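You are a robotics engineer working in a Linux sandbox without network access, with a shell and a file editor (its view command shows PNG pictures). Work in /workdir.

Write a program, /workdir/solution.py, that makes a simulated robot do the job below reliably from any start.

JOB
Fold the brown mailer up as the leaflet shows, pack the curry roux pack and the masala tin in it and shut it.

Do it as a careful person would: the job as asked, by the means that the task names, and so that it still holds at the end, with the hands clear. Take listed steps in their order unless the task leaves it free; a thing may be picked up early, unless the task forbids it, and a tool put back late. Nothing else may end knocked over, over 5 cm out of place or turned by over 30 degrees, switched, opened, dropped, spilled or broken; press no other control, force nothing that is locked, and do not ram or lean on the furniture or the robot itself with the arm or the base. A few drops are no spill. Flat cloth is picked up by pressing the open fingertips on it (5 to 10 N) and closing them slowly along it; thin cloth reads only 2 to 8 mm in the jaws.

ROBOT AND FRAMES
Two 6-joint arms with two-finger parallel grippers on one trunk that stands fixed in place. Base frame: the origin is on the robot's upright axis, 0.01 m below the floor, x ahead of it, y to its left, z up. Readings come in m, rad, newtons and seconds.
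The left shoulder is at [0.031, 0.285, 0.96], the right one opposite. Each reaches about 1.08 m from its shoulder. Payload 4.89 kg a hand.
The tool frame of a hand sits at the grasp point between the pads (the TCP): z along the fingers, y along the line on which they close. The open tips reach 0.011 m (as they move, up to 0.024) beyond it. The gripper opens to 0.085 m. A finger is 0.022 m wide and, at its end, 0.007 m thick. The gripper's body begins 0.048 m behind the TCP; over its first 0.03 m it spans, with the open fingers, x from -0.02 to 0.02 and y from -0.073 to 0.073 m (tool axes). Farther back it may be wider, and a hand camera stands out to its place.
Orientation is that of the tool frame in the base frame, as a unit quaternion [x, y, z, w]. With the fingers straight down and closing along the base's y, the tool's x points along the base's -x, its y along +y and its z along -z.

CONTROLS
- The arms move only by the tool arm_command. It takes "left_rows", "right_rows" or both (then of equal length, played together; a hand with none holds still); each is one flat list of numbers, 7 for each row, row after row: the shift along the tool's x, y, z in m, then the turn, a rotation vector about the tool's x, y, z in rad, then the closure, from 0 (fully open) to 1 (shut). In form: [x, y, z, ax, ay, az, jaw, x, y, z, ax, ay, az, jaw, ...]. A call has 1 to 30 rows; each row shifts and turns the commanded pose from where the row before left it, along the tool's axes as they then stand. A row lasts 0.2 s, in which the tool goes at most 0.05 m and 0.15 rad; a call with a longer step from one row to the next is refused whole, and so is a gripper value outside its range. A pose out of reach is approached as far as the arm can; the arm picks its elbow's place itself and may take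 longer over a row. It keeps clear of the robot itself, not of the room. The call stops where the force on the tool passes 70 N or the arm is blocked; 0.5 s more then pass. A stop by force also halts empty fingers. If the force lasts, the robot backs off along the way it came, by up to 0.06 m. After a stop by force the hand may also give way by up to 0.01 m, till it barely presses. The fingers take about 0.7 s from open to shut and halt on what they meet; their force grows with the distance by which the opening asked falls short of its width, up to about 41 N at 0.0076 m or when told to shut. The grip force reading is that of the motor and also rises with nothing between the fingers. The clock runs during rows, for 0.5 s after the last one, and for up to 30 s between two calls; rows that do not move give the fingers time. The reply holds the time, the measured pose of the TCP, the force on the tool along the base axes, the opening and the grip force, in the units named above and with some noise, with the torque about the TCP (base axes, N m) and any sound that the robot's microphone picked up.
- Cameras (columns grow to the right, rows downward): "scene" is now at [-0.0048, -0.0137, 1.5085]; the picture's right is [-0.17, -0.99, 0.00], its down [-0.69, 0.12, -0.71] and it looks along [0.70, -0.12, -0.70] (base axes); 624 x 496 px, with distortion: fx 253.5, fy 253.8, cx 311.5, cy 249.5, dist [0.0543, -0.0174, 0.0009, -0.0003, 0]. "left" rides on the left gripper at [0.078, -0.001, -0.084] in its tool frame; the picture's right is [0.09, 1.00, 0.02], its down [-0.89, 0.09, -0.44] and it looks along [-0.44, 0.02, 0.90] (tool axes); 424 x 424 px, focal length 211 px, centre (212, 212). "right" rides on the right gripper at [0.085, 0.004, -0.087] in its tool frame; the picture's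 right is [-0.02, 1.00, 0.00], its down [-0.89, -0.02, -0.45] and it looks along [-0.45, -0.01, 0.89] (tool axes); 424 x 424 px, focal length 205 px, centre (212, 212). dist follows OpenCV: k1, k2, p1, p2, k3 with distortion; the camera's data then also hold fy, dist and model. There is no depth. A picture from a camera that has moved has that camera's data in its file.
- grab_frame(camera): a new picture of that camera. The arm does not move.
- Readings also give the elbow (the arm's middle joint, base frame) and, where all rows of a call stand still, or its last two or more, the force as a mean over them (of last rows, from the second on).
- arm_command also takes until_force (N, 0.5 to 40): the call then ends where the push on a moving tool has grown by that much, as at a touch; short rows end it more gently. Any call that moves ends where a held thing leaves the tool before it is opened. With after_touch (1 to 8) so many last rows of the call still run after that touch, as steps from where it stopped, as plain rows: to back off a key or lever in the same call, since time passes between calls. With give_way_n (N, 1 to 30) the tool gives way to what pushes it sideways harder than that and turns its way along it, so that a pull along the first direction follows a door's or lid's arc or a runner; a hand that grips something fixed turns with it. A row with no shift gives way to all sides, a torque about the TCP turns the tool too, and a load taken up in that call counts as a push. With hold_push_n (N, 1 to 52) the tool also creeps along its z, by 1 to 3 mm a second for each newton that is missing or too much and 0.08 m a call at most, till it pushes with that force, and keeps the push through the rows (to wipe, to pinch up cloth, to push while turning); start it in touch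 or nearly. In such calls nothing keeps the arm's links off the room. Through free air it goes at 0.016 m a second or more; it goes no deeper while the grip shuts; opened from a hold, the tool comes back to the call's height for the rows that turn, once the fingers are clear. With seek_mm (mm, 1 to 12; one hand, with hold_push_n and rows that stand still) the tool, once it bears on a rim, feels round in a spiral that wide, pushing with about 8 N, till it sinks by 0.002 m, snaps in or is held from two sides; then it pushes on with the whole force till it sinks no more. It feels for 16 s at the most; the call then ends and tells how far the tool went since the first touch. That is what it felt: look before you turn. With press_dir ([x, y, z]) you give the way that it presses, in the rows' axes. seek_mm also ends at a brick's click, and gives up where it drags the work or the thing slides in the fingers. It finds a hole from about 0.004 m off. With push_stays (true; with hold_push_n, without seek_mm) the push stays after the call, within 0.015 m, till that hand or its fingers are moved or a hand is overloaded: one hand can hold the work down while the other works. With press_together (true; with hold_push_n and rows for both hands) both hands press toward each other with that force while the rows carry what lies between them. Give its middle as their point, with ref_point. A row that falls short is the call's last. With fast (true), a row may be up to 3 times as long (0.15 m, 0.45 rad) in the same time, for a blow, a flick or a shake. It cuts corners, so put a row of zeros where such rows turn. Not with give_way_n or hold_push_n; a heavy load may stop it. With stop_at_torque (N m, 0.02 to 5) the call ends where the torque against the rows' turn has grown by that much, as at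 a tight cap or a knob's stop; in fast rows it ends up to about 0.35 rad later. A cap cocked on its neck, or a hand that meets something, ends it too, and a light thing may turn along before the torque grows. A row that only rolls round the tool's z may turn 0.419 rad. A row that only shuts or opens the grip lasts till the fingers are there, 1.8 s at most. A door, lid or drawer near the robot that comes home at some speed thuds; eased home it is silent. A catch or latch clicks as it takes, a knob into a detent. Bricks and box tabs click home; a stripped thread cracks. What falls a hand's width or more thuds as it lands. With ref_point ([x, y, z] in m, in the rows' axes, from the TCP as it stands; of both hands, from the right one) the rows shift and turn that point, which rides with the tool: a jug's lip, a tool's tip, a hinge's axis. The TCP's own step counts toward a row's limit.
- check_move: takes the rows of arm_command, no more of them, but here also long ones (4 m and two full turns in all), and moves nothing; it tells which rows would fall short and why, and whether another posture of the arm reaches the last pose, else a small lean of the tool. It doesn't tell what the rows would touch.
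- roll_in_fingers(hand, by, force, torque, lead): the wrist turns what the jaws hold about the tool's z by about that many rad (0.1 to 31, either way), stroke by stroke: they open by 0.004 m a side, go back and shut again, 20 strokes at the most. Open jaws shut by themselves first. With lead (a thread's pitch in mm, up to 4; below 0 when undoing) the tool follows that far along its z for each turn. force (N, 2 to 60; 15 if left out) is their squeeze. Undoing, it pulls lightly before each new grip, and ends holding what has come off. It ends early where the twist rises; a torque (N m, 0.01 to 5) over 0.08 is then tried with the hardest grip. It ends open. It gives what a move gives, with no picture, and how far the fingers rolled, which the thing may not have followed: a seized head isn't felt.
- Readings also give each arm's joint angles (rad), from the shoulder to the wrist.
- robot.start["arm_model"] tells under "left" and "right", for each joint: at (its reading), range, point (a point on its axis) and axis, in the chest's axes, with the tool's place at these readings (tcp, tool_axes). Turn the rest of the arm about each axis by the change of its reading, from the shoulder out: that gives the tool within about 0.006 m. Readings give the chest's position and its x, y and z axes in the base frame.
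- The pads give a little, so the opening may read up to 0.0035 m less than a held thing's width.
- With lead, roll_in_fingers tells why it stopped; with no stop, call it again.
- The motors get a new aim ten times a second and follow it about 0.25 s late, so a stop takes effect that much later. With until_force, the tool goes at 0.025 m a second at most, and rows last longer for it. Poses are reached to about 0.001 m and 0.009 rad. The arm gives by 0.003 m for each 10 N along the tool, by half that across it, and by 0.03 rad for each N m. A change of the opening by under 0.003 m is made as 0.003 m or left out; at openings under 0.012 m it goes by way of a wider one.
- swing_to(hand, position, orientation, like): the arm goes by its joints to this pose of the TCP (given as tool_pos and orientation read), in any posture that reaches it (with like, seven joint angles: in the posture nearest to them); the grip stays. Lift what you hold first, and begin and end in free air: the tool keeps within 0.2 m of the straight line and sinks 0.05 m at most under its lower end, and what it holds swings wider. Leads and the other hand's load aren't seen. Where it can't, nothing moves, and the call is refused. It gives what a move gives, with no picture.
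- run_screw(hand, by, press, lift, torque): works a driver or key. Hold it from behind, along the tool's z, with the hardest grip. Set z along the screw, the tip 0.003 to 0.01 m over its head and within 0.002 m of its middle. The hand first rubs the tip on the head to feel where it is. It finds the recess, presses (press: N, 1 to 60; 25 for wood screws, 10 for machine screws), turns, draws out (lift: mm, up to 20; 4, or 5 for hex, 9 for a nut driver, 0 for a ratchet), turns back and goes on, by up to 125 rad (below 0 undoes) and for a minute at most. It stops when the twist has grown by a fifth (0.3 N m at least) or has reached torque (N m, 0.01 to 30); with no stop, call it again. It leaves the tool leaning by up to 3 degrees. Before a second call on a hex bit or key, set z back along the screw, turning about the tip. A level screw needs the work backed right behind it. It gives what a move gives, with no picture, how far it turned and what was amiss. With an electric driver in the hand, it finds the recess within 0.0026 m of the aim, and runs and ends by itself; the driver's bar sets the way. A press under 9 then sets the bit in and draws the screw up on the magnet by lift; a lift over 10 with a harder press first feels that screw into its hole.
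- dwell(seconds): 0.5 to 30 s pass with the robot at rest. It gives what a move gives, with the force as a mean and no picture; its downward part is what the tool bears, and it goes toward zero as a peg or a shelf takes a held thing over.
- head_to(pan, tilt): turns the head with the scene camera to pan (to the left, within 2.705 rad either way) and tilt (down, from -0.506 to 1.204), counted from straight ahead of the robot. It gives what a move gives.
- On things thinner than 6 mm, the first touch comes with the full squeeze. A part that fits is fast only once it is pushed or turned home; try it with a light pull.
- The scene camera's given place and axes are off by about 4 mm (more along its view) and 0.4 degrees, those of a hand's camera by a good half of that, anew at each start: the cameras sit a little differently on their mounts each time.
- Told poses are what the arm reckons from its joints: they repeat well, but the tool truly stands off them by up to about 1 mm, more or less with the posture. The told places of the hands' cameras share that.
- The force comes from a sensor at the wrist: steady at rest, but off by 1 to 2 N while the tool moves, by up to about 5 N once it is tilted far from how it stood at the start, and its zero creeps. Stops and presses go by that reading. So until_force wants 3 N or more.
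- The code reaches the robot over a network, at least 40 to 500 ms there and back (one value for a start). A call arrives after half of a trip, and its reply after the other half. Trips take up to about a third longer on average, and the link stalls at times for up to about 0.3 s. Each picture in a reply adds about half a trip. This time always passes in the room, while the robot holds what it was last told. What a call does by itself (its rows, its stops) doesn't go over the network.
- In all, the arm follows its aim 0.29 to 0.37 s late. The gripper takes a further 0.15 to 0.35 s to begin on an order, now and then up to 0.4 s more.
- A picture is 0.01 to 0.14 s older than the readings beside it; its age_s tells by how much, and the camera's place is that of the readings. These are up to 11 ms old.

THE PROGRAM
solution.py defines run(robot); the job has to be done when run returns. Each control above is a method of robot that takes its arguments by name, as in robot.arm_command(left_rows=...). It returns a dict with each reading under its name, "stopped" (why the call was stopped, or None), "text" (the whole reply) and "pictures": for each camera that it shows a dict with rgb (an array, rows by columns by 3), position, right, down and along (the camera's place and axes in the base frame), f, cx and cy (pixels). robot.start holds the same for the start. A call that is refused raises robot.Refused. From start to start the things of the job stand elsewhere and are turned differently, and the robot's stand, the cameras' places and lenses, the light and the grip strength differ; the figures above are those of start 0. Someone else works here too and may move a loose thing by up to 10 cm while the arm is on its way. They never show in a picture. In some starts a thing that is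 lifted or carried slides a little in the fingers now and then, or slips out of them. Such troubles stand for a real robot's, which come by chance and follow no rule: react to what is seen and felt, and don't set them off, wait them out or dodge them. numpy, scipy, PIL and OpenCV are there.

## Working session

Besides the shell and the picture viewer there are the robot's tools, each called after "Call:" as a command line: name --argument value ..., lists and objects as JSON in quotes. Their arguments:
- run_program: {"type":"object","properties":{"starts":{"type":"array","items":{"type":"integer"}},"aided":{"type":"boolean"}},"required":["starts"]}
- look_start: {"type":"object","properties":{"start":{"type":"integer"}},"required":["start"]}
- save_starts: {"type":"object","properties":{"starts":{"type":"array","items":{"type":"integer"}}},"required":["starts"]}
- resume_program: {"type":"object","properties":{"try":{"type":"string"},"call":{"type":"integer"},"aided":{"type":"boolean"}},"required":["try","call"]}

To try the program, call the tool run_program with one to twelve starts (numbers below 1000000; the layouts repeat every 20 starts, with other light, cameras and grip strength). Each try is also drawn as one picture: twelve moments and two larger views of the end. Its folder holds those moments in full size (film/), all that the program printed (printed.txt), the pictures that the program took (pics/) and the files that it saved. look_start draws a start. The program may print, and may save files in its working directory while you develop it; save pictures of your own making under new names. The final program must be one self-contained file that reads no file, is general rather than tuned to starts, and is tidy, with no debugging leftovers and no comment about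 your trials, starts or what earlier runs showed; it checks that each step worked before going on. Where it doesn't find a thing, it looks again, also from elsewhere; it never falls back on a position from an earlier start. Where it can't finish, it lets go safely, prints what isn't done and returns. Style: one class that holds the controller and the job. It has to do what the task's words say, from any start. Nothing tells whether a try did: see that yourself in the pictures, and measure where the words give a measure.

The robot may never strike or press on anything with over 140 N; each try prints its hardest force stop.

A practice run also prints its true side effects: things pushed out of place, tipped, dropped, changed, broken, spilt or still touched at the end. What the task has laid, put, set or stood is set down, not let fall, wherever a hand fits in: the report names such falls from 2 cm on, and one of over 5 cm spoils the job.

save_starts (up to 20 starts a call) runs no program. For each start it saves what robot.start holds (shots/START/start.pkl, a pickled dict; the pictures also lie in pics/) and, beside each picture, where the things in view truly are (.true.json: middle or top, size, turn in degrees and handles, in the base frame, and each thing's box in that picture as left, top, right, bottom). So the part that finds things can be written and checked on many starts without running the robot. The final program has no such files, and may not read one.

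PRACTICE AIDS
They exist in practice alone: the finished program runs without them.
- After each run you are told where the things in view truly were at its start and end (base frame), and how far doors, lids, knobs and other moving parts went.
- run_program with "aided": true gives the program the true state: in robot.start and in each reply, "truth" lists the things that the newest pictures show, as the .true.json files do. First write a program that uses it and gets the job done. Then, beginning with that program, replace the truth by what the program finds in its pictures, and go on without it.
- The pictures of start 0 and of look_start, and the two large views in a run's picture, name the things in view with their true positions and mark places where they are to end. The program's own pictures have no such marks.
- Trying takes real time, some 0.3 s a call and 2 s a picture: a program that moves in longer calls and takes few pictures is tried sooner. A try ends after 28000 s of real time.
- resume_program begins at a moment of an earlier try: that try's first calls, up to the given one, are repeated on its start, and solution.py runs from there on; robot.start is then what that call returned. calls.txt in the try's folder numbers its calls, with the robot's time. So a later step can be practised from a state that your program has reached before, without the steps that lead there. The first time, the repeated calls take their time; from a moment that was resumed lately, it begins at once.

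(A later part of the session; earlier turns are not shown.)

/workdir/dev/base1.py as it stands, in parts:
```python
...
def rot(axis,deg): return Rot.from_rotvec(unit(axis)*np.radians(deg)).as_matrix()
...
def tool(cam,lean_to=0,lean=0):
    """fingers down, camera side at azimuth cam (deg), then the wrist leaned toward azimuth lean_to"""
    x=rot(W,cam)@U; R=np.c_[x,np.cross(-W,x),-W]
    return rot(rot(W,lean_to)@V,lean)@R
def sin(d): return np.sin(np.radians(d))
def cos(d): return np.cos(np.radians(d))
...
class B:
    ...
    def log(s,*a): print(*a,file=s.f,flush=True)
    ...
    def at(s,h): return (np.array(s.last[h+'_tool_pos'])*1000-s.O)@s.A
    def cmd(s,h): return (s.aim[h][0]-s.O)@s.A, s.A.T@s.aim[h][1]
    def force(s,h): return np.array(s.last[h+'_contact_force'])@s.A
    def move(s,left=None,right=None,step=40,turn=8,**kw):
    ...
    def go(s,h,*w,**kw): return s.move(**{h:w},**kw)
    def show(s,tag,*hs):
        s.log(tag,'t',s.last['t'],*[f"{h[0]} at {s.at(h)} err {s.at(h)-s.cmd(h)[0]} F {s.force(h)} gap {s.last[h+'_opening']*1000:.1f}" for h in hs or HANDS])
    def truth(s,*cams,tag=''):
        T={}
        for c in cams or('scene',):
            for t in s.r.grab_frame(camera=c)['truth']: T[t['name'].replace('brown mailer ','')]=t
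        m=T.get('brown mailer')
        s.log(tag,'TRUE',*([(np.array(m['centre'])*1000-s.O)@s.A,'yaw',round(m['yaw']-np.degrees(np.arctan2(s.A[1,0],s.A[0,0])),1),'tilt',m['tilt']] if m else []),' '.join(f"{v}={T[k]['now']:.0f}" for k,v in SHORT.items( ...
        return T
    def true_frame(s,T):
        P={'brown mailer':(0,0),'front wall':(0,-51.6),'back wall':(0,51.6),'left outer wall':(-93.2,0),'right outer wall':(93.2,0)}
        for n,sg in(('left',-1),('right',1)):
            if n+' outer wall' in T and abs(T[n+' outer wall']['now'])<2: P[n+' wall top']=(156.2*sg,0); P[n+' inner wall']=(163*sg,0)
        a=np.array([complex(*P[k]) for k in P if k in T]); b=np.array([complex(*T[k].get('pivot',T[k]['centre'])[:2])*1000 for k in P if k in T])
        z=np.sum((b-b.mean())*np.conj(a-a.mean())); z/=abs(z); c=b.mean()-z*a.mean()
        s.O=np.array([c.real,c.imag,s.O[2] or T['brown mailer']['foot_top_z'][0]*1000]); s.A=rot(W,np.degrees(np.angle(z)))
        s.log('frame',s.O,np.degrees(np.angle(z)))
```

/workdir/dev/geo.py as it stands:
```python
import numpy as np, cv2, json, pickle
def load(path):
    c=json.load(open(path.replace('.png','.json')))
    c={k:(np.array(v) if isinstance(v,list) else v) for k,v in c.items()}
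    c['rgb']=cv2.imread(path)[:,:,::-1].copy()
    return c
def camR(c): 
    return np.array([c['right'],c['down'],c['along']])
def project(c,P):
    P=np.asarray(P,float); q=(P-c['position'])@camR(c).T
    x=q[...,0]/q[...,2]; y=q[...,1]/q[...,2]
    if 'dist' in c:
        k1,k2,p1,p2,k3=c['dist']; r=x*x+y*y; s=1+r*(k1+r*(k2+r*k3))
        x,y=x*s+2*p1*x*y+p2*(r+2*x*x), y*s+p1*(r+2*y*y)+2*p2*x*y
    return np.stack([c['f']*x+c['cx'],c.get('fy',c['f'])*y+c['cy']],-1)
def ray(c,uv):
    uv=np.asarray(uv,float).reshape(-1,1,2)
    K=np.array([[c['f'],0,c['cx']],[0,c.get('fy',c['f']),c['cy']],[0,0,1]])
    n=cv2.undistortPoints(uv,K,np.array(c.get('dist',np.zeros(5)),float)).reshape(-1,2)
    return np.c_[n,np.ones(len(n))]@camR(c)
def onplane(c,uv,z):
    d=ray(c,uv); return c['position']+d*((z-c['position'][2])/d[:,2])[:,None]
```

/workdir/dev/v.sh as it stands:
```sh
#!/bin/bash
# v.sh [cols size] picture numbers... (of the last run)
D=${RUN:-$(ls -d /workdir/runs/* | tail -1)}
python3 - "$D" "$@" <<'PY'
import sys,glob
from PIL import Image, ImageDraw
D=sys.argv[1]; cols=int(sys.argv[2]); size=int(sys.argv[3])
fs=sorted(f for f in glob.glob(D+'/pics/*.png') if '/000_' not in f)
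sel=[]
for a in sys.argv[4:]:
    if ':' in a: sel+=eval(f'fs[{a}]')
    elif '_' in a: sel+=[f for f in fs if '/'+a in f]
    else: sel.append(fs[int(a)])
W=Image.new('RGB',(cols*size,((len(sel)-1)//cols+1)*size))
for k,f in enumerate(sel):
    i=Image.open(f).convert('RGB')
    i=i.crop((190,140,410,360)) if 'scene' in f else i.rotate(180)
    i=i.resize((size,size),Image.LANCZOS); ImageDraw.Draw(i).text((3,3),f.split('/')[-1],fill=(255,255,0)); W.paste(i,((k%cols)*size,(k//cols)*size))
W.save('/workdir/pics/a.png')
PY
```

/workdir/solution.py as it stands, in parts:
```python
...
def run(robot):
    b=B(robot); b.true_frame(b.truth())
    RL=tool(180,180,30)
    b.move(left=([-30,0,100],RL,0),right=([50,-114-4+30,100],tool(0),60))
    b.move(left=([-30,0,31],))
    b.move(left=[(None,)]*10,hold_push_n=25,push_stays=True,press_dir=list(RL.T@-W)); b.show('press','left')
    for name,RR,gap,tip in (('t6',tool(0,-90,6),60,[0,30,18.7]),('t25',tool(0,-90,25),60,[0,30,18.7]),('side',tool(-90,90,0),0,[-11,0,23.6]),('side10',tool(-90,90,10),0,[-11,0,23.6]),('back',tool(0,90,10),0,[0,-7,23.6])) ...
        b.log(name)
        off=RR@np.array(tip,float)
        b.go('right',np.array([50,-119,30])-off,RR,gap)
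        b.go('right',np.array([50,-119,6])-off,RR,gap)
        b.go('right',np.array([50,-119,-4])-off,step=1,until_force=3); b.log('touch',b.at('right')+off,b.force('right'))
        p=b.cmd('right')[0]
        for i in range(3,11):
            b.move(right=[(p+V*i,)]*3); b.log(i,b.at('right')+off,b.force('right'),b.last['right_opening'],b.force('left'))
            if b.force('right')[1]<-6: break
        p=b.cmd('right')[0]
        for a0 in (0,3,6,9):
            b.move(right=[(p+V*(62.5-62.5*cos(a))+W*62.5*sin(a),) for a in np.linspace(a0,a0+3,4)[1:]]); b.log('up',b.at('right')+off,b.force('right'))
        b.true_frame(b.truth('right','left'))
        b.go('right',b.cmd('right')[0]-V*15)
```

```bash
cd /workdir; D=$(ls -d runs/* | tail -1); cat $D/log.txt | cut -c1-100
```

```text
 TRUE [753.  76. 742.] yaw -86.0 tilt 0 F=0 lfe=-0 rfe=-0 lbe=0 rbe=0 LO=-0 LT=-0 LI=-0 RO=-0 RT=-0 
frame [752.6  76.5 741. ] -85.89417923108891
press t 7.3 l at [-30.   -0.   28.4] err [0. 0. 0.] F [-0.4 -7.5 24.9] gap 0.0
t6
  stopped: stopped in row 10 (right hand): the force on the tool changed by as much as was asked; th
touch [  49.6 -118.8    0.6] [-0.3  0.5  2.1]
3 [  49.  -116.3    0.6] [-0.5 -1.1  1.9] 0.0605 [ 0.  -6.8 24.6]
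4 [  49.4 -114.9    0.6] [-0.2 -1.3  1.9] 0.0605 [-0.1 -6.8 24.9]
5 [  49.6 -113.6    0.6] [ 0.  -1.1  1.7] 0.0605 [ 0.  -6.8 25. ]
6 [  49.2 -113.1    0.6] [-0.1 -1.6  2. ] 0.0605 [ 0.  -6.9 24.8]
7 [  49.4 -112.9    0.5] [-0.5 -4.   2.1] 0.0608 [-0.3 -6.5 25.2]
8 [  49.5 -112.     0.6] [-0.4 -4.3  0.4] 0.0608 [-0.2 -5.  24.5]
9 [  49.4 -111.2    0.5] [ 2.2 -6.1  0.8] 0.0611 [-0.5 -4.6 24. ]
up [  49.2 -111.3    2.7] [ 1.7 -5.2 -0.7]
up [  49.4 -111.1    6. ] [ 1.9 -4.3 -1.5]
up [  49.1 -109.    10.9] [ 0.2 -0.3  0.2]
up [  49.4 -108.6   14. ] [ 0.4 -0.2 -0.1]
 TRUE [-0.4  1.5  1. ] yaw 0.9 tilt 0 F=0 B=0 lfe=0 rfe=0 lbe=0 rbe=0 LO=0 LT=-0 LI=-0 RO=0 RT=0 lid
frame [754.3  76.9 741. ] -85.39254349579373
t25
  stopped: stopped in row 6 (right hand): the force on the tool changed by as much as was asked; the
touch [  49.9 -119.     2.5] [0.7 0.1 0.7]
3 [  49.7 -115.9    2.5] [1.2 0.2 1.8] 0.0605 [-0.2 -4.  24.2]
4 [  50.1 -114.4    2.6] [ 0.3 -0.6  2.8] 0.0605 [-0.  -3.9 24. ]
5 [  50.2 -113.9    3.1] [0.7 0.1 0.8] 0.0605 [-0.  -4.  24.4]
6 [  50.  -112.7    3. ] [0.7 0.1 1.3] 0.0605 [-0.3 -4.1 24.7]
7 [  50.1 -112.5    3.4] [ 0.9 -0.8  3.6] 0.0605 [-0.3 -3.6 24.4]
8 [  50.1 -111.6    4. ] [ 0.3 -2.   4.3] 0.0605 [-0.3 -3.5 23.8]
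9 [  49.7 -110.6    4.2] [ 1.6 -2.4  5. ] 0.0608 [-0.1 -3.4 24.4]
10 [  49.7 -109.9    4.3] [ 0.3 -2.8  5.3] 0.0608 [-0.3 -3.2 24.4]
up [  49.6 -108.8    5.6] [0.6 0.1 0.7]
up [  49.7 -108.3    9. ] [0.8 0.3 0.6]
up [  50.  -108.    11.9] [1.  0.2 0.7]
up [  50.2 -107.7   15.5] [ 0.8 -0.1  0.7]
 TRUE [-0.1 -0.3  1. ] yaw 0.4 tilt 0 F=0 B=0 lfe=0 rfe=0 lbe=0 rbe=0 LO=0 LT=-0 LI=-0 RO=0 RT=-0 li
frame [754.4  76.9 741. ] -85.38277380368716
side
  stopped: stopped in row 9 (right hand): the force on the tool changed by as much as was asked; the
touch [  50.1 -119.3    0.9] [ 0.4 -0.3  0.2]
3 [  50.1 -115.7    0.4] [ 0.5 -0.6  1. ] 0.0 [ 0.1 -3.1 24.4]
4 [  50.5 -114.8    0.4] [ 0.3 -0.6  1. ] 0.0 [-0.3 -3.6 24.4]
5 [  49.6 -114.5    0.4] [-0.4 -2.7  1. ] 0.0 [ 0.1 -2.9 24.2]
6 [  49.8 -114.1    0.5] [-0.1 -4.9  0.3] 0.0 [ 0.3 -2.9 24.2]
7 [  50.2 -113.1    0.5] [ 0.  -7.1  2.5] 0.0 [-0.3 -2.1 23.7]
up [  50.3 -112.9    2.5] [ 1.7 -6.  -0.9]
up [  50.3 -112.9    5.4] [ 1.4 -5.8 -1.3]
up [  49.9 -111.    10.3] [ 0.4 -0.6 -0.1]
up [  50.1 -110.9   13.3] [ 0.4  0.1 -0.1]
 TRUE [-0.   0.6  1. ] yaw 0.4 tilt 0 F=1 B=0 lfe=0 rfe=0 lbe=0 rbe=0 LO=0 LT=-0 LI=-0 RO=0 RT=0 lid
frame [755.3  77.  741. ] -85.06492070876345
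side10
  stopped: stopped in row 9 (right hand): the force on the tool changed by as much as was asked; the
touch [  49.9 -118.7    0.4] [-0.  -0.2 -0.3]
3 [  50.2 -114.8    0.3] [ 0.1 -0.2  0.3] 0.0 [-0.2 -1.4 24.2]
4 [  50.1 -114.9    0.3] [ 0.1 -0.2 -0.2] 0.0 [-0.6 -2.2 24.1]
5 [  50.1 -114.5    0.5] [-0.8 -3.1  0.2] 0.0 [-0.  -1.5 23.8]
6 [  50.2 -114.3    0.3] [-0.8 -6.6  3. ] 0.0 [-0.5 -1.1 23.5]
up [  49.8 -114.2    2.3] [-0.8 -5.3 -0.1]
up [  49.5 -111.8    6.8] [ 0.2 -0.1 -0.9]
up [  49.8 -111.5    9.5] [-0.  -0.4 -0.7]
up [  50.2 -110.8   13.2] [-0.2  0.1 -0.2]
 TRUE [-0.1 -0.2  1. ] yaw 0.1 tilt 0 F=1 B=0 lfe=0 rfe=0 lbe=0 rbe=0 LO=0 LT=-0 LI=-0 RO=0 RT=-0 li
frame [755.4  76.8 741. ] -84.96659939095845
back
  stopped: stopped in row 9 (right hand): the force on the tool changed by as much as was asked; the
touch [  50.2 -118.9    0. ] [ 0.1 -0.1  0.1]
3 [  49.7 -115.8   -0.3] [-0.2 -1.3  0.5] 0.0 [ 0.1 -1.5 23.8]
4 [  50.2 -114.6    0. ] [-0.1 -0.5 -0.5] 0.0 [ 0.  -1.1 23.8]
5 [  50.4 -114.1   -0.3] [-0.3 -0.9  0.2] 0.0 [ 0.3 -0.9 24.1]
6 [  50.  -113.2   -0.2] [ 1.3 -3.6  0. ] 0.0 [ 0.  -1.  23.6]
7 [  50.1 -113.    -0.2] [-0.2 -4.9 -0.1] 0.0 [-0.2 -0.8 23.7]
8 [  50.1 -112.7   -0.3] [-0.  -6.9  0.4] 0.0 [-0.4 -0.9 23.5]
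up [  49.9 -112.2    1.8] [ 2.3 -7.9 -1. ]
up [  50.1 -111.9    4.5] [ 1.7 -7.4 -1.4]
up [  50.  -111.5    8.5] [ 1.3 -6.5 -2.3]
up [  50.  -111.1   10.8] [ 1.4 -6.7 -2.4]
 TRUE [-0.1  0.6  1. ] yaw -0.0 tilt 0 F=11 B=0 lfe=0 rfe=0 lbe=0 rbe=0 LO=0 LT=-0 LI=-0 RO=0 RT=-0 
frame [755.8  77.  741. ] -84.8009241352415
```

```bash
cd /workdir
cat dev/base1.py > solution.py; cat >> solution.py <<'EOF'
def run(robot):
    b=B(robot); b.true_frame(b.truth())
    RL=tool(180,180,35)
    RR=tool(0,90,8); RR=rot(V,10)@RR; off=RR@np.array([11,-7,23.6])
    b.move(left=([-30,0,100],RL,0),right=(np.array([60,-119,60])-off,RR,0))
    b.move(left=([-30,0,31],))
    b.move(left=[(None,)]*10,hold_push_n=40,push_stays=True,press_dir=list(RL.T@-W)); b.show('press','left')
    b.go('right',np.array([30,-119,6])-off)
    b.go('right',np.array([30,-119,-4])-off,step=1,until_force=3); b.log('touch',b.at('right')+off,b.force('right'))
    p=b.cmd('right')[0]
    for i in range(4,14):
        b.move(right=[(p+V*i,)]*3); b.log(i,b.at('right')+off,b.force('right'),b.last['right_opening'],b.force('left'))
        if b.force('right')[1]<-11: break
    p=b.cmd('right')[0]
    def rep(a):
        F=b.force('right'); b.log('a',a,b.at('right')+off,F,'rad %.1f tan %.1f'%(-F[1]*cos(a)+F[2]*sin(a),-F[1]*sin(a)-F[2]*cos(a)))
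    for a0 in range(0,60,5):
        b.move(right=[(p+V*(61-58*cos(a)-3)+W*58*sin(a),) for a in [*np.linspace(a0,a0+5,4)[1:],a0+5,a0+5]]); rep(a0+5)
    b.truth('right')
    b.go('right',b.cmd('right')[0]-V*15+W*15,step=3)
    b.true_frame(b.truth('right'))
    robot.dwell(seconds=10); b.truth('right')
    b.go('right',np.array([50,-135,80])-off)
    RR=tool(0,-90,30); off=RR@np.array([0,-7,23.6])
    P=lambda a:np.array([40,-51.6-45*cos(a)-1.5*sin(a),1.5+45*sin(a)-1.5*cos(a)])-off
    b.go('right',P(15)-V*35,RR)
    b.go('right',P(15),step=10)
    for top in (90,120):
        for a0 in range(15 if top==90 else 45,top,15):
            b.move(right=[(P(a),) for a in [*np.linspace(a0,a0+15,4)[1:],a0+15,a0+15]]); rep(a0+15)
        b.truth('right')
        robot.dwell(seconds=5); b.move(right=[(None,)]*3); rep(top)
        for a0 in range(top,45,-15):
            b.move(right=[(P(a),) for a in [*np.linspace(a0,a0-15,4)[1:],a0-15,a0-15]]); rep(a0-15)
        b.truth('right')
        robot.dwell(seconds=20); b.truth('right')
    b.truth('scene')
EOF
```

```text
(no output)
```

Call:
run_program --starts '[7]' --aided true

```text
start 7: the program ran to its end; ended at 155 s after 67 calls; force stops 0; side effects: order box is still touched; picture: runs/006_start7/film.png
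truly, at the start (base frame, m): brown mailer middle [0.753, 0.076, 0.742], turned -86.0 degrees; curry roux pack middle [0.983, 0.39, 0.75], turned 91.0 degrees; brown mailer inside top [0.757, 0.077, 0.744], turned -86.0 degrees; masala tin middle [0.907, -0.109, 0.749], turned -24.0 degrees; brown mailer right inner wall middle [0.767, -0.117, 0.742], turned to -0.0 degrees (shut 90.0, open 0.0); brown mailer right wall top middle [0.764, -0.083, 0.742], turned to -0.0 degrees (shut 90.0, open 0.0); brown mailer left inner wall middle [0.738, 0.27, 0.742], turned to -0.0 degrees (shut 90.0, open 0.0); brown mailer right front ear middle [0.679, -0.042, 0.742], turned to -0.0 degrees (shut 90.0, open 0.0); brown mailer right outer wall middle [0.762, -0.048, 0.742], turned to -0.0 degrees (shut 90.0, open 0.0); brown mailer left wall top middle [0.741, 0.236, 0.742], turned to -0.0 degrees (shut 90.0, open 0.0); brown mailer left front ear middle [0.663, 0.183, 0.742], turned to -0.0 degrees (shut 90.0, open 0.0); brown mailer left outer wall middle [0.744, 0.201, 0.742], turned to -0.0 degrees (shut 90.0, open 0.0); brown mailer right back ear middle [0.842, -0.03, 0.742], turned to 0.0 degrees (shut 90.0, open 0.0); brown mailer left back ear middle [0.826, 0.195, 0.742], turned to 0.0 degrees (shut 90.0, open 0.0); brown mailer front wall middle [0.67, 0.07, 0.742], turned to 0.0 degrees (shut 90.0, open 0.0); brown mailer right lid wing middle [0.924, -0.016, 0.742], turned to 0.0 degrees (shut 90.0, open 0.0)
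truly, at the end (base frame, m): brown mailer middle [0.767, 0.083, 0.742], turned -76.0 degrees; curry roux pack middle [0.983, 0.39, 0.75], turned 91.0 degrees; brown mailer inside top [0.771, 0.084, 0.744], turned -76.0 degrees; masala tin middle [0.907, -0.109, 0.749], turned -24.0 degrees; brown mailer front wall middle [0.699, 0.066, 0.767], turned to 53.3 degrees (shut 90.0, open 0.0); brown mailer back wall middle [0.848, 0.103, 0.742], turned to 0.0 degrees (shut 90.0, open 0.0); brown mailer left outer wall middle [0.737, 0.204, 0.742], turned to 0.0 degrees (shut 90.0, open 0.0); brown mailer right front ear middle [0.726, -0.043, 0.766], turned to 0.0 degrees (shut 90.0, open 0.0); brown mailer left front ear middle [0.673, 0.176, 0.766], turned to 0.0 degrees (shut 90.0, open 0.0); brown mailer left back ear middle [0.82, 0.211, 0.742], turned to 0.0 degrees (shut 90.0, open 0.0); brown mailer left wall top middle [0.729, 0.238, 0.742], turned to -0.0 degrees (shut 90.0, open 0.0); brown mailer right outer wall middle [0.797, -0.039, 0.742], turned to 0.0 degrees (shut 90.0, open 0.0); brown mailer left inner wall middle [0.721, 0.271, 0.742], turned to -0.0 degrees (shut 90.0, open 0.0); brown mailer right back ear middle [0.873, -0.007, 0.742], turned to 0.0 degrees (shut 90.0, open 0.0); brown mailer lid middle [0.927, 0.122, 0.742], turned to -0.0 degrees (shut 90.0, open 0.0); brown mailer right wall top middle [0.805, -0.072, 0.742], turned to -0.0 degrees (shut 90.0, open 0.0)
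truly, parts that move: brown mailer right inner wall turns from 90 (shut) to 0 (open) degrees: -0 at the start, -0 to -0 on the way, -0 at the end; brown mailer right wall top turns from 90 (shut) to 0 (open) degrees: -0 at the start, -0 to -0 on the way, -0 at the end; brown mailer left inner wall turns from 90 (shut) to 0 (open) degrees: -0 at the start, -0 to -0 on the way, -0 at the end; brown mailer right front ear turns from 90 (shut) to 0 (open) degrees: -0 at the start, -0 to -0 on the way, 0 at the end; brown mailer right outer wall turns from 90 (shut) to 0 (open) degrees: -0 at the start, -0 to 0.1 on the way, 0 at the end; brown mailer left wall top turns from 90 (shut) to 0 (open) degrees: -0 at the start, -0 to -0 on the way, -0 at the end; brown mailer left front ear turns from 90 (shut) to 0 (open) degrees: -0 at the start, -0 to -0 on the way, 0 at the end; brown mailer left outer wall turns from 90 (shut) to 0 (open) degrees: -0 at the start, -0 to 0.1 on the way, 0 at the end
```

```bash
cd /workdir; D=$(ls -d runs/* | tail -1); cat $D/log.txt | cut -c1-80; dev/v.sh 4 350 1 2 4 5 7 8 9 10
```

```text
 TRUE [753.  76. 742.] yaw -86.0 tilt 0 F=0 lfe=-0 rfe=-0 lbe=0 rbe=0 LO=-0 LT=-
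frame [752.6  76.5 741. ] -85.89417923108891
press t 7.3 l at [-30.2  -0.3  27.9] err [0. 0. 0.] F [  0.1 -10.9  40.9] gap 0.
  stopped: stopped in row 9 (right hand): the force on the tool changed by as mu
touch [  29.7 -120.3   -0.1] [-0.6 -0.3  0.3]
4 [  29.7 -115.8   -0.2] [-0.  -1.4  1.8] 0.0 [  0.5 -10.3  40.9]
5 [  29.8 -115.    -0.2] [-0.3 -2.1  2.4] 0.0 [  0.6 -10.8  40.8]
6 [  29.5 -113.9   -0.1] [ 1.  -1.8  2.5] 0.0 [  0.6 -10.4  41. ]
7 [  29.8 -113.1   -0.1] [-0.6 -2.8  2.7] 0.0 [  0.7 -10.3  40.6]
8 [  29.8 -112.7   -0.1] [-1.1 -5.   3.5] 0.0 [ 0.2 -9.4 40.9]
9 [  29.7 -112.6   -0.2] [ 1.7 -6.5  3.7] 0.0 [ 0.4 -9.7 40.6]
10 [  29.6 -112.3   -0.1] [ 1.7 -8.4  4.1] 0.0 [ 0.7 -9.1 40.4]
11 [  29.6 -111.2   -0.1] [ 1.7 -9.7  4.1] 0.0 [ 0.2 -7.8 39.9]
12 [  29.8 -110.2   -0.2] [ 2.  -9.8  4. ] 0.0 [-0.9 -6.2 39.7]
13 [  29.8 -109.8   -0.2] [  2.3 -12.4   4.8] 0.0 [-0.8 -5.8 38.9]
a 5 [  30.2 -108.8    2.5] [ 2.  -9.3 -1.6] rad 9.1 tan 2.4
a 10 [  30.1 -108.7    7. ] [ 1.8 -8.  -2. ] rad 7.5 tan 3.4
a 15 [  29.9 -107.8   11.2] [ 1.2 -8.8 -2.5] rad 7.9 tan 4.7
a 20 [  30.1 -106.6   15.8] [ 1.3 -8.4 -3.2] rad 6.8 tan 5.9
a 25 [  30.  -104.4   21.1] [  2.  -10.4  -1.6] rad 8.7 tan 5.8
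a 30 [  29.7 -102.4   25.9] [ 1.8 -9.5 -0.9] rad 7.7 tan 5.5
a 35 [ 29.7 -99.4  31.2] [  2.1 -10.4   0. ] rad 8.5 tan 6.0
a 40 [ 29.9 -96.4  36. ] [  2.1 -10.    1.2] rad 8.4 tan 5.5
a 45 [ 29.7 -92.8  39.4] [ 1.5 -9.4  1.7] rad 7.9 tan 5.5
a 50 [ 29.6 -88.7  44. ] [ 2.1 -8.8  2.5] rad 7.6 tan 5.1
a 55 [ 29.6 -84.6  47.6] [ 2.3 -9.   4.4] rad 8.8 tan 4.8
a 60 [ 29.5 -79.8  51.1] [ 3.2 -8.4  6.2] rad 9.5 tan 4.1
 TRUE [-0.3  3.5  1. ] yaw 0.9 tilt 0 F=56 B=0 lfe=0 rfe=0 lbe=0 rbe=0 LO=0 LT=-
 TRUE [-0.3  3.5  1. ] yaw 0.9 tilt 0 F=27 B=0 lfe=0 rfe=0 lbe=0 rbe=0 LO=0 LT=-
frame [756.2  77.3 741. ] -85.07588525688426
 TRUE [ 0.3 -0.2  1. ] yaw 0.1 tilt 0 F=27 B=0 lfe=0 rfe=0 lbe=0 rbe=0 LO=0 LT=-
a 30 [ 40.1 -89.6  21.2] [ 0.4 -0.6 -1.5] rad -0.2 tan 1.6
a 45 [ 40.2 -83.2  30.8] [ 1.5 -1.3 -2.3] rad -0.7 tan 2.6
a 60 [ 40.2 -74.2  37.5] [ 1.5 -2.  -3. ] rad -1.6 tan 3.3
a 75 [ 40.  -63.4  43.6] [ 1.1 -3.  -1.4] rad -0.6 tan 3.3
a 90 [ 39.9 -54.2  45.6] [  2.8 -10.2  -1.7] rad -1.7 tan 10.2
 TRUE [-0.6  1.9  1. ] yaw 1.1 tilt 0 F=86 B=0 lfe=0 rfe=0 lbe=0 rbe=0 LO=0 LT=-
a 90 [ 40.1 -53.7  45.6] [ 3.3 -8.8 -1.5] rad -1.5 tan 8.8
a 75 [ 40.  -63.5  44. ] [ 0.9 -1.7  1.1] rad 1.5 tan 1.3
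a 60 [ 40.2 -73.8  38.6] [ 1.8 -0.5  0.2] rad 0.4 tan 0.3
a 45 [ 40.4 -82.7  31.4] [0.6 0.  1.1] rad 0.7 tan -0.8
 TRUE [-0.6  1.9  1. ] yaw 1.1 tilt 0 F=53 B=0 lfe=0 rfe=0 lbe=0 rbe=0 LO=0 LT=-
 TRUE [-0.6  1.9  1. ] yaw 1.1 tilt 0 F=53 B=0 lfe=0 rfe=0 lbe=0 rbe=0 LO=0 LT=-
a 60 [ 40.7 -74.1  38.5] [ 0.4 -1.  -0.7] rad -0.1 tan 1.2
a 75 [ 40.4 -63.8  43.4] [ 1.  -1.7 -0.5] rad -0.0 tan 1.8
a 90 [ 39.9 -54.2  45.4] [ 1.8 -9.4  0.7] rad 0.7 tan 9.4
a 105 [ 40.3 -44.8  45.3] [  4.4 -18.9   5.7] rad 0.6 tan 19.8
a 120 [ 40.1 -34.3  44.1] [  5.2 -20.7   9.1] rad -2.5 tan 22.5
 TRUE [-4.8 11.3  1. ] yaw 8.1 tilt 0 F=92 B=0 lfe=0 rfe=0 lbe=0 rbe=0 LO=0 LT=-
a 120 [ 40.2 -33.8  44. ] [  5.2 -19.2   8.9] rad -1.9 tan 21.1
a 105 [ 40.2 -39.6  44. ] [ 1.8 -1.5 -0.5] rad -0.9 tan 1.3
a 90 [ 40.6 -51.5  45.6] [ 1.5 -0.8  0.1] rad 0.1 tan 0.8
a 75 [ 40.3 -63.2  43.3] [ 1.2 -0.3  0.4] rad 0.5 tan 0.2
a 60 [ 39.6 -73.8  38.6] [0.8 0.4 0.9] rad 0.6 tan -0.8
a 45 [ 39.9 -82.9  31.2] [0.7 0.4 1.1] rad 0.5 tan -1.1
 TRUE [-4.8 11.3  1. ] yaw 9.1 tilt 0 F=53 B=0 lfe=0 rfe=0 lbe=0 rbe=0 LO=0 LT=-
 TRUE [-4.8 11.3  1. ] yaw 9.1 tilt 0 F=53 B=0 lfe=0 rfe=0 lbe=0 rbe=0 LO=0 LT=-
 TRUE [-4.8 11.3  1. ] yaw 9.1 tilt 0 F=53 B=0 lfe=0 rfe=0 lbe=0 rbe=0 LO=0 LT=-
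```

View /workdir/pics/a.png

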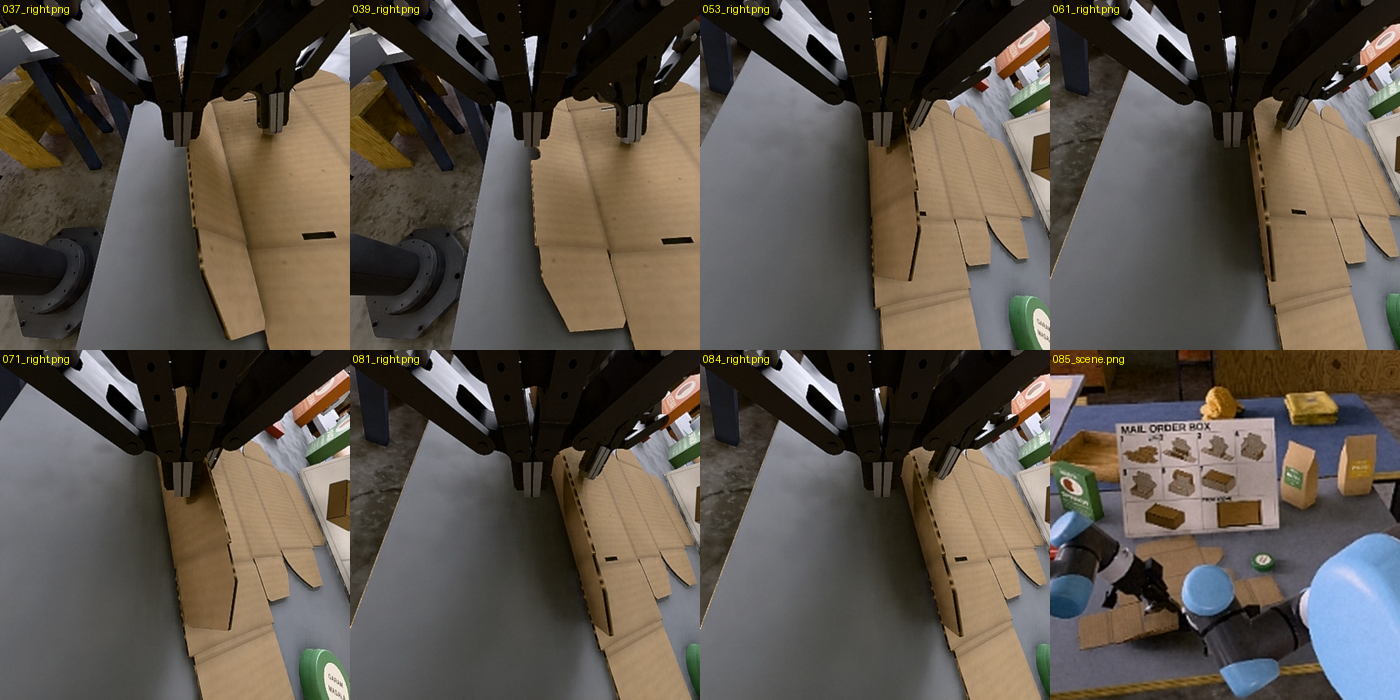

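```bash
cd /workdir; tail -3 runs/006_start7/calls.txt; cat dev/base1.py > solution.py; cat >> solution.py <<'EOF'
def run(robot):
    b=B(robot); b.true_frame(b.truth('left','right'))
    RL=tool(90,180,35)
    b.go('left',b.at('left')+W*80)
    b.go('left',[-10,35,100],RL)
    b.go('left',[-10,35,31])
    b.move(left=[(None,)]*10,hold_push_n=30,push_stays=True,press_dir=list(RL.T@-W)); b.show('press','left')
    b.true_frame(b.truth('right'))
    def rep(a):
        F=b.force('right'); b.log('a',a,b.at('right')+off,F,'rad %.1f tan %.1f'%(-F[1]*cos(a)+F[2]*sin(a),-F[1]*sin(a)-F[2]*cos(a)))
    RR=rot(V,15)@tool(0,-90,30); off=RR@np.array([0,-7,23.6])
    P=lambda a:np.array([60,-51.6-45*cos(a)-3.5*sin(a),1.5+45*sin(a)-3.5*cos(a)])-off
    b.go('right',P(45),RR)
    for top in (90,105,120,135,150):
        for a0 in range(45,top,15):
            b.move(right=[(P(a),) for a in [*np.linspace(a0,a0+15,4)[1:],a0+15,a0+15]]); rep(a0+15)
        b.truth('right'); F=b.force('right')
        b.move(right=[(P(a),) for a in np.linspace(top,45,12)])
        b.truth('right')
        if np.linalg.norm(F)>15: break
EOF
```

```text
65 154.0 s dwell
66 154.2 s grab_frame
67 154.4 s grab_frame
```

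Call:
resume_program --try "006_start7" --call 65 --aided true

```text
start 7: the program ran to its end; ended at 227 s after 48 calls; force stops 0; side effects: order box is still touched; picture: runs/007_start7/film.png
truly, at the start (base frame, m): brown mailer middle [0.753, 0.076, 0.742], turned -86.0 degrees; curry roux pack middle [0.983, 0.39, 0.75], turned 91.0 degrees; brown mailer inside top [0.757, 0.077, 0.744], turned -86.0 degrees; masala tin middle [0.907, -0.109, 0.749], turned -24.0 degrees; brown mailer right inner wall middle [0.767, -0.117, 0.742], turned to -0.0 degrees (shut 90.0, open 0.0); brown mailer right wall top middle [0.764, -0.083, 0.742], turned to -0.0 degrees (shut 90.0, open 0.0); brown mailer left inner wall middle [0.738, 0.27, 0.742], turned to -0.0 degrees (shut 90.0, open 0.0); brown mailer right front ear middle [0.679, -0.042, 0.742], turned to -0.0 degrees (shut 90.0, open 0.0); brown mailer right outer wall middle [0.762, -0.048, 0.742], turned to -0.0 degrees (shut 90.0, open 0.0); brown mailer left wall top middle [0.741, 0.236, 0.742], turned to -0.0 degrees (shut 90.0, open 0.0); brown mailer left front ear middle [0.663, 0.183, 0.742], turned to -0.0 degrees (shut 90.0, open 0.0); brown mailer left outer wall middle [0.744, 0.201, 0.742], turned to -0.0 degrees (shut 90.0, open 0.0); brown mailer right back ear middle [0.842, -0.03, 0.742], turned to 0.0 degrees (shut 90.0, open 0.0); brown mailer left back ear middle [0.826, 0.195, 0.742], turned to 0.0 degrees (shut 90.0, open 0.0); brown mailer front wall middle [0.67, 0.07, 0.742], turned to 0.0 degrees (shut 90.0, open 0.0); brown mailer right lid wing middle [0.924, -0.016, 0.742], turned to 0.0 degrees (shut 90.0, open 0.0)
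truly, at the end (base frame, m): brown mailer middle [0.765, 0.081, 0.742], turned -76.0 degrees; curry roux pack middle [0.983, 0.39, 0.75], turned 91.0 degrees; brown mailer inside top [0.769, 0.082, 0.744], turned -76.0 degrees; masala tin middle [0.907, -0.109, 0.749], turned -24.0 degrees; brown mailer back wall middle [0.846, 0.101, 0.742], turned to 0.0 degrees (shut 90.0, open 0.0); brown mailer right front ear middle [0.736, -0.042, 0.772], turned to -2.2 degrees (shut 90.0, open 0.0); brown mailer front wall middle [0.71, 0.068, 0.773], turned to 79.2 degrees (shut 90.0, open 0.0); brown mailer left back ear middle [0.817, 0.21, 0.742], turned to 0.0 degrees (shut 90.0, open 0.0); brown mailer left outer wall middle [0.735, 0.203, 0.742], turned to 0.0 degrees (shut 90.0, open 0.0); brown mailer right outer wall middle [0.795, -0.04, 0.742], turned to 0.0 degrees (shut 90.0, open 0.0); brown mailer right back ear middle [0.872, -0.008, 0.742], turned to 0.0 degrees (shut 90.0, open 0.0); brown mailer lid middle [0.925, 0.121, 0.742], turned to -0.0 degrees (shut 90.0, open 0.0); brown mailer left front ear middle [0.682, 0.177, 0.772], turned to -2.2 degrees (shut 90.0, open 0.0); brown mailer right wall top middle [0.804, -0.074, 0.742], turned to -0.0 degrees (shut 90.0, open 0.0); brown mailer left wall top middle [0.727, 0.236, 0.742], turned to -0.0 degrees (shut 90.0, open 0.0); brown mailer left lid wing middle [0.899, 0.223, 0.742], turned to 0.0 degrees (shut 90.0, open 0.0)
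truly, parts that move: brown mailer right inner wall turns from 90 (shut) to 0 (open) degrees: -0 at the start, -0 to -0 on the way, -0 at the end; brown mailer right wall top turns from 90 (shut) to 0 (open) degrees: -0 at the start, -0 to -0 on the way, -0 at the end; brown mailer left inner wall turns from 90 (shut) to 0 (open) degrees: -0 at the start, -0 to -0 on the way, -0 at the end; brown mailer right front ear turns from 90 (shut) to 0 (open) degrees: -0 at the start, -15.1 to -0 on the way, -2.2 at the end; brown mailer right outer wall turns from 90 (shut) to 0 (open) degrees: -0 at the start, -0 to 0.1 on the way, 0 at the end; brown mailer left wall top turns from 90 (shut) to 0 (open) degrees: -0 at the start, -0 to -0 on the way, -0 at the end; brown mailer left front ear turns from 90 (shut) to 0 (open) degrees: -0 at the start, -15.1 to -0 on the way, -2.2 at the end; brown mailer left outer wall turns from 90 (shut) to 0 (open) degrees: -0 at the start, -0 to 0.1 on the way, 0 at the end
```

```bash
cd /workdir; D=$(ls -d runs/* | tail -1); cat $D/log.txt | cut -c1-80
```

```text
 TRUE [767.  83. 742.] yaw -76.0 tilt 0 F=53 B=0 lfe=0 rfe=0 lbe=0 rbe=0 LO=0 LT
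frame [767.   82.8 741. ] -76.29040122888264
press t 162.7 l at [-6.5 27.8 23.7] err [0. 0. 0.] F [-0.7 -6.9 30.8] gap 0.0
 TRUE [ 1.1 -3.3  1. ] yaw 0.3 tilt 0 F=53 B=0 lfe=0 rfe=0 lbe=0 rbe=0 LO=0 LT=-
frame [764.   81.4 741. ] -76.26726206938409
a 60 [ 59.9 -77.   38.8] [ 1.2 -1.  -1.4] rad -0.7 tan 1.6
a 75 [ 59.9 -67.3  43.8] [ 0.8 -1.7 -1.8] rad -1.3 tan 2.1
a 90 [ 59.9 -56.4  46.4] [ 1.6 -2.4 -0.4] rad -0.4 tan 2.4
 TRUE [ 0.4 -0.1  1. ] yaw 0.3 tilt 0 F=86 B=0 lfe=0 rfe=0 lbe=0 rbe=0 LO=0 LT=-
 TRUE [ 0.4 -0.1  1. ] yaw 0.3 tilt 0 F=53 B=0 lfe=0 rfe=0 lbe=0 rbe=0 LO=0 LT=-
a 60 [ 60.4 -77.2  39. ] [ 1.1 -0.8 -1.9] rad -1.2 tan 1.6
a 75 [ 60.  -67.1  43.7] [ 1.6 -1.1 -2. ] rad -1.6 tan 1.6
a 90 [ 60.2 -55.8  46.2] [ 1.5 -2.5 -0.5] rad -0.5 tan 2.5
a 105 [ 60.1 -44.   46.1] [ 1.6 -3.7 -1.7] rad -2.6 tan 3.1
 TRUE [ 0.4 -0.1  1. ] yaw 0.3 tilt 0 F=100 B=0 lfe=0 rfe=0 lbe=0 rbe=0 LO=0 LT=
 TRUE [0.7 0.9 1. ] yaw 0.3 tilt 0 F=56 B=0 lfe=0 rfe=0 lbe=0 rbe=0 LO=0 LT=-0 R
a 60 [ 60.1 -77.2  38.2] [ 1.2 -0.6 -1.1] rad -0.7 tan 1.1
a 75 [ 60.3 -67.1  44. ] [ 1.3 -1.4 -2. ] rad -1.6 tan 1.8
a 90 [ 60.3 -55.7  46.3] [ 0.7 -2.4 -1.5] rad -1.5 tan 2.4
a 105 [ 60.3 -44.   46.3] [ 0.4 -2.6 -0.3] rad -1.0 tan 2.4
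a 120 [ 60.4 -32.7  43.5] [ 0.3 -3.   1.9] rad 0.2 tan 3.5
 TRUE [0.7 0.9 1. ] yaw 0.3 tilt 0 F=114 B=0 lfe=0 rfe=0 lbe=0 rbe=0 LO=0 LT=-0 
 TRUE [0.7 0.9 1. ] yaw 0.3 tilt 0 F=62 B=0 lfe=0 rfe=0 lbe=0 rbe=0 LO=0 LT=-0 R
a 60 [ 60.5 -77.   39.1] [ 1.5 -0.7 -1.1] rad -0.6 tan 1.1
a 75 [ 60.  -66.5  44. ] [ 1.8 -0.9 -1.2] rad -0.9 tan 1.1
a 90 [ 60.7 -55.4  46.4] [ 0.6 -1.7 -1.1] rad -1.1 tan 1.7
a 105 [ 60.4 -44.2  46.2] [ 1.9 -2.3 -0.8] rad -1.4 tan 2.0
a 120 [ 60.3 -32.6  43.5] [ 1.4 -3.1  1.4] rad -0.3 tan 3.4
a 135 [ 60.6 -22.6  37.4] [ 2.3 -2.5  2.7] rad 0.1 tan 3.7
 TRUE [0.7 0.9 1. ] yaw 0.3 tilt 0 F=130 B=0 lfe=0 rfe=0 lbe=0 rbe=0 LO=0 LT=-0 
 TRUE [0.7 0.9 1. ] yaw 0.3 tilt 0 F=71 B=0 lfe=0 rfe=0 lbe=0 rbe=0 LO=0 LT=-0 R
a 60 [ 60.6 -76.8  38.8] [ 1.3 -0.  -0.5] rad -0.4 tan 0.3
a 75 [ 60.8 -66.8  43.7] [ 1.2 -0.8 -0.7] rad -0.5 tan 1.0
a 90 [ 60.1 -54.8  46.3] [ 2.3 -1.1 -1.1] rad -1.1 tan 1.1
a 105 [ 60.7 -43.6  46.4] [ 0.3 -1.6 -0.3] rad -0.7 tan 1.5
a 120 [ 60.6 -32.5  42.9] [ 1.4 -2.3  1.4] rad 0.1 tan 2.7
a 135 [ 60.5 -22.5  37.1] [ 1.8 -2.4  2.7] rad 0.2 tan 3.6
a 150 [ 60.7 -16.4  31.1] [ 1.2 -8.8  8.1] rad -3.6 tan 11.4
 TRUE [0.7 0.9 1. ] yaw 0.3 tilt 0 F=142 B=0 lfe=-15 rfe=-15 lbe=0 rbe=0 LO=0 LT
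 TRUE [0.7 0.9 1. ] yaw 0.3 tilt 0 F=79 B=0 lfe=-2 rfe=-2 lbe=0 rbe=0 LO=0 LT=-0
```

```bash
cd /workdir
cat > dev/g2.py <<'EOF'
import sys; sys.path.insert(0,'dev')
from geo import *
ims=[]
for i in range(20):
    c=load(f'shots/{i}/pics/000_scene.png'); z=[t for t in json.load(open(f'shots/{i}/pics/000_scene.true.json'))['things'] if t['name']=='brown mailer'][0]['foot_top_z'][0]
    Y,X=np.meshgrid(np.arange(0.8,-0.8,-0.005),np.arange(1.4,0.4,-0.005))
    uv=project(c,np.stack([X,Y,0*X+z],-1)).astype(np.float32)
    im=cv2.remap(c['rgb'],uv[...,0],uv[...,1],cv2.INTER_CUBIC)
    for x in (0.6,0.8,1.0,1.2):
        for y in (-0.4,0,0.4): cv2.drawMarker(im,(int((0.8-y)/0.005),int((1.4-x)/0.005)),(0,255,255),0,5)
    cv2.putText(im,str(i),(2,195),0,0.5,(255,255,0)); ims.append(im)
cv2.imwrite('pics/a.png',np.vstack([np.hstack(ims[k:k+5]) for k in range(0,20,5)])[:,:,::-1])
EOF
python3 dev/g2.py; python3 -c "import mujoco" ; python3 -c "import matplotlib; print('mpl')"; which gcc g++
```

```text
Traceback (most recent call last):
  File "<string>", line 1, in <module>
    import matplotlib; print('mpl')
    ^^^^^^^^^^^^^^^^^
ModuleNotFoundError: No module named 'matplotlib'
which: no gcc in (/usr/local/sbin:/usr/local/bin:/usr/sbin:/usr/bin:/sbin:/bin)
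which: no g++ in (/usr/local/sbin:/usr/local/bin:/usr/sbin:/usr/bin:/sbin:/bin)
```

View /workdir/pics/a.png

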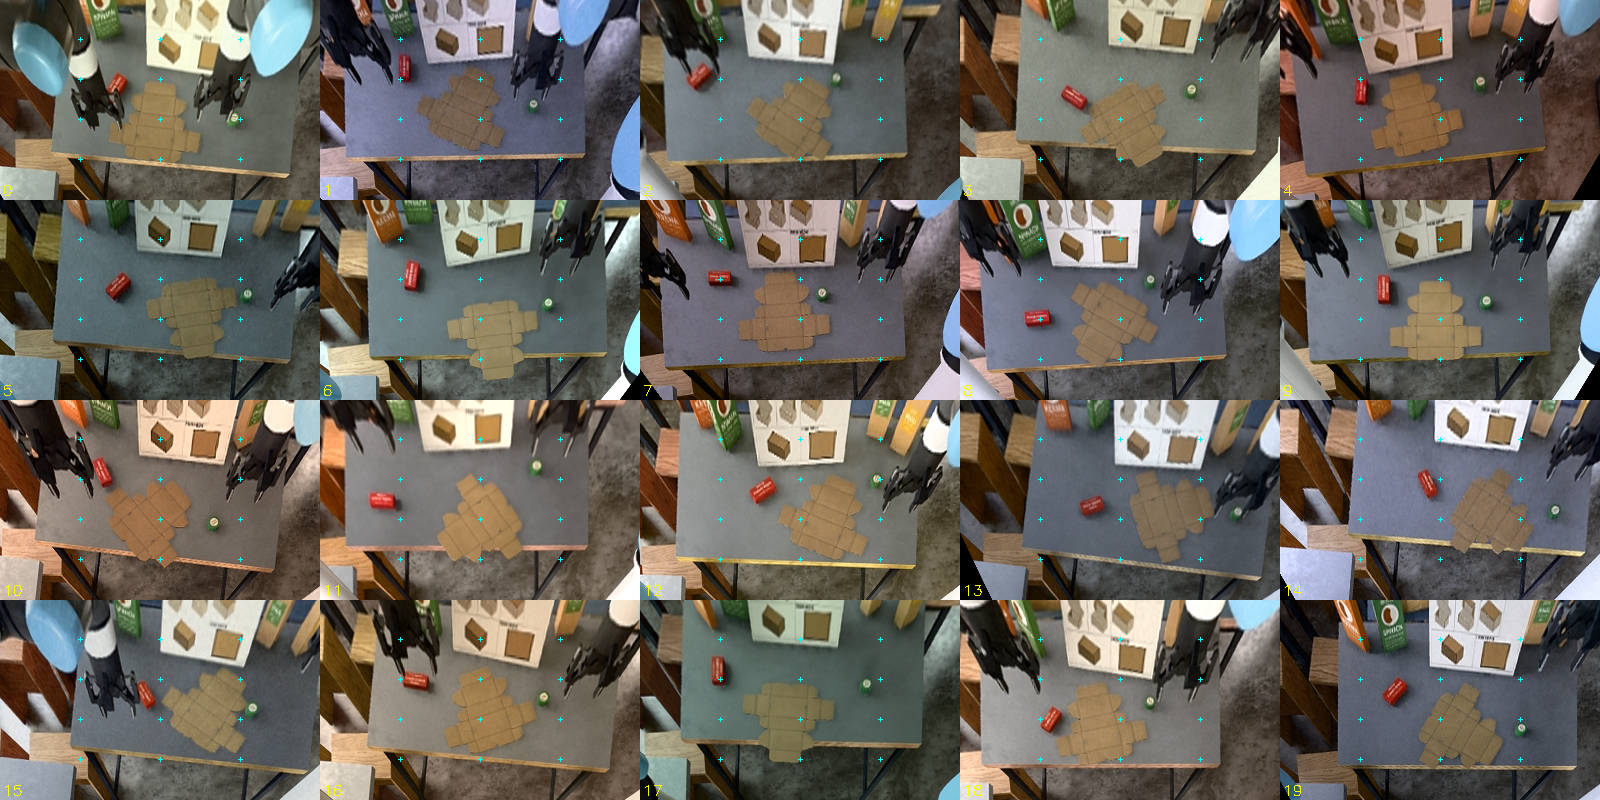

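```bash
cd /workdir; python3 -c "
import mujoco; print(mujoco.__version__)"; for g in egl osmesa; do MUJOCO_GL=$g timeout 60 python3 -c "
import mujoco,time
m=mujoco.MjModel.from_xml_string('<mujoco><worldbody><geom size=\"1\"/></worldbody></mujoco>'); d=mujoco.MjData(m)
r=mujoco.Renderer(m,400,400); mujoco.mj_forward(m,d); r.update_scene(d); t=time.time(); print(r.render().shape,time.time()-t)" 2>&1 | tail -1; done
```

```text
3.10.0
AttributeError: 'NoneType' object has no attribute 'eglQueryString'
AttributeError: 'NoneType' object has no attribute 'glGetError'
```

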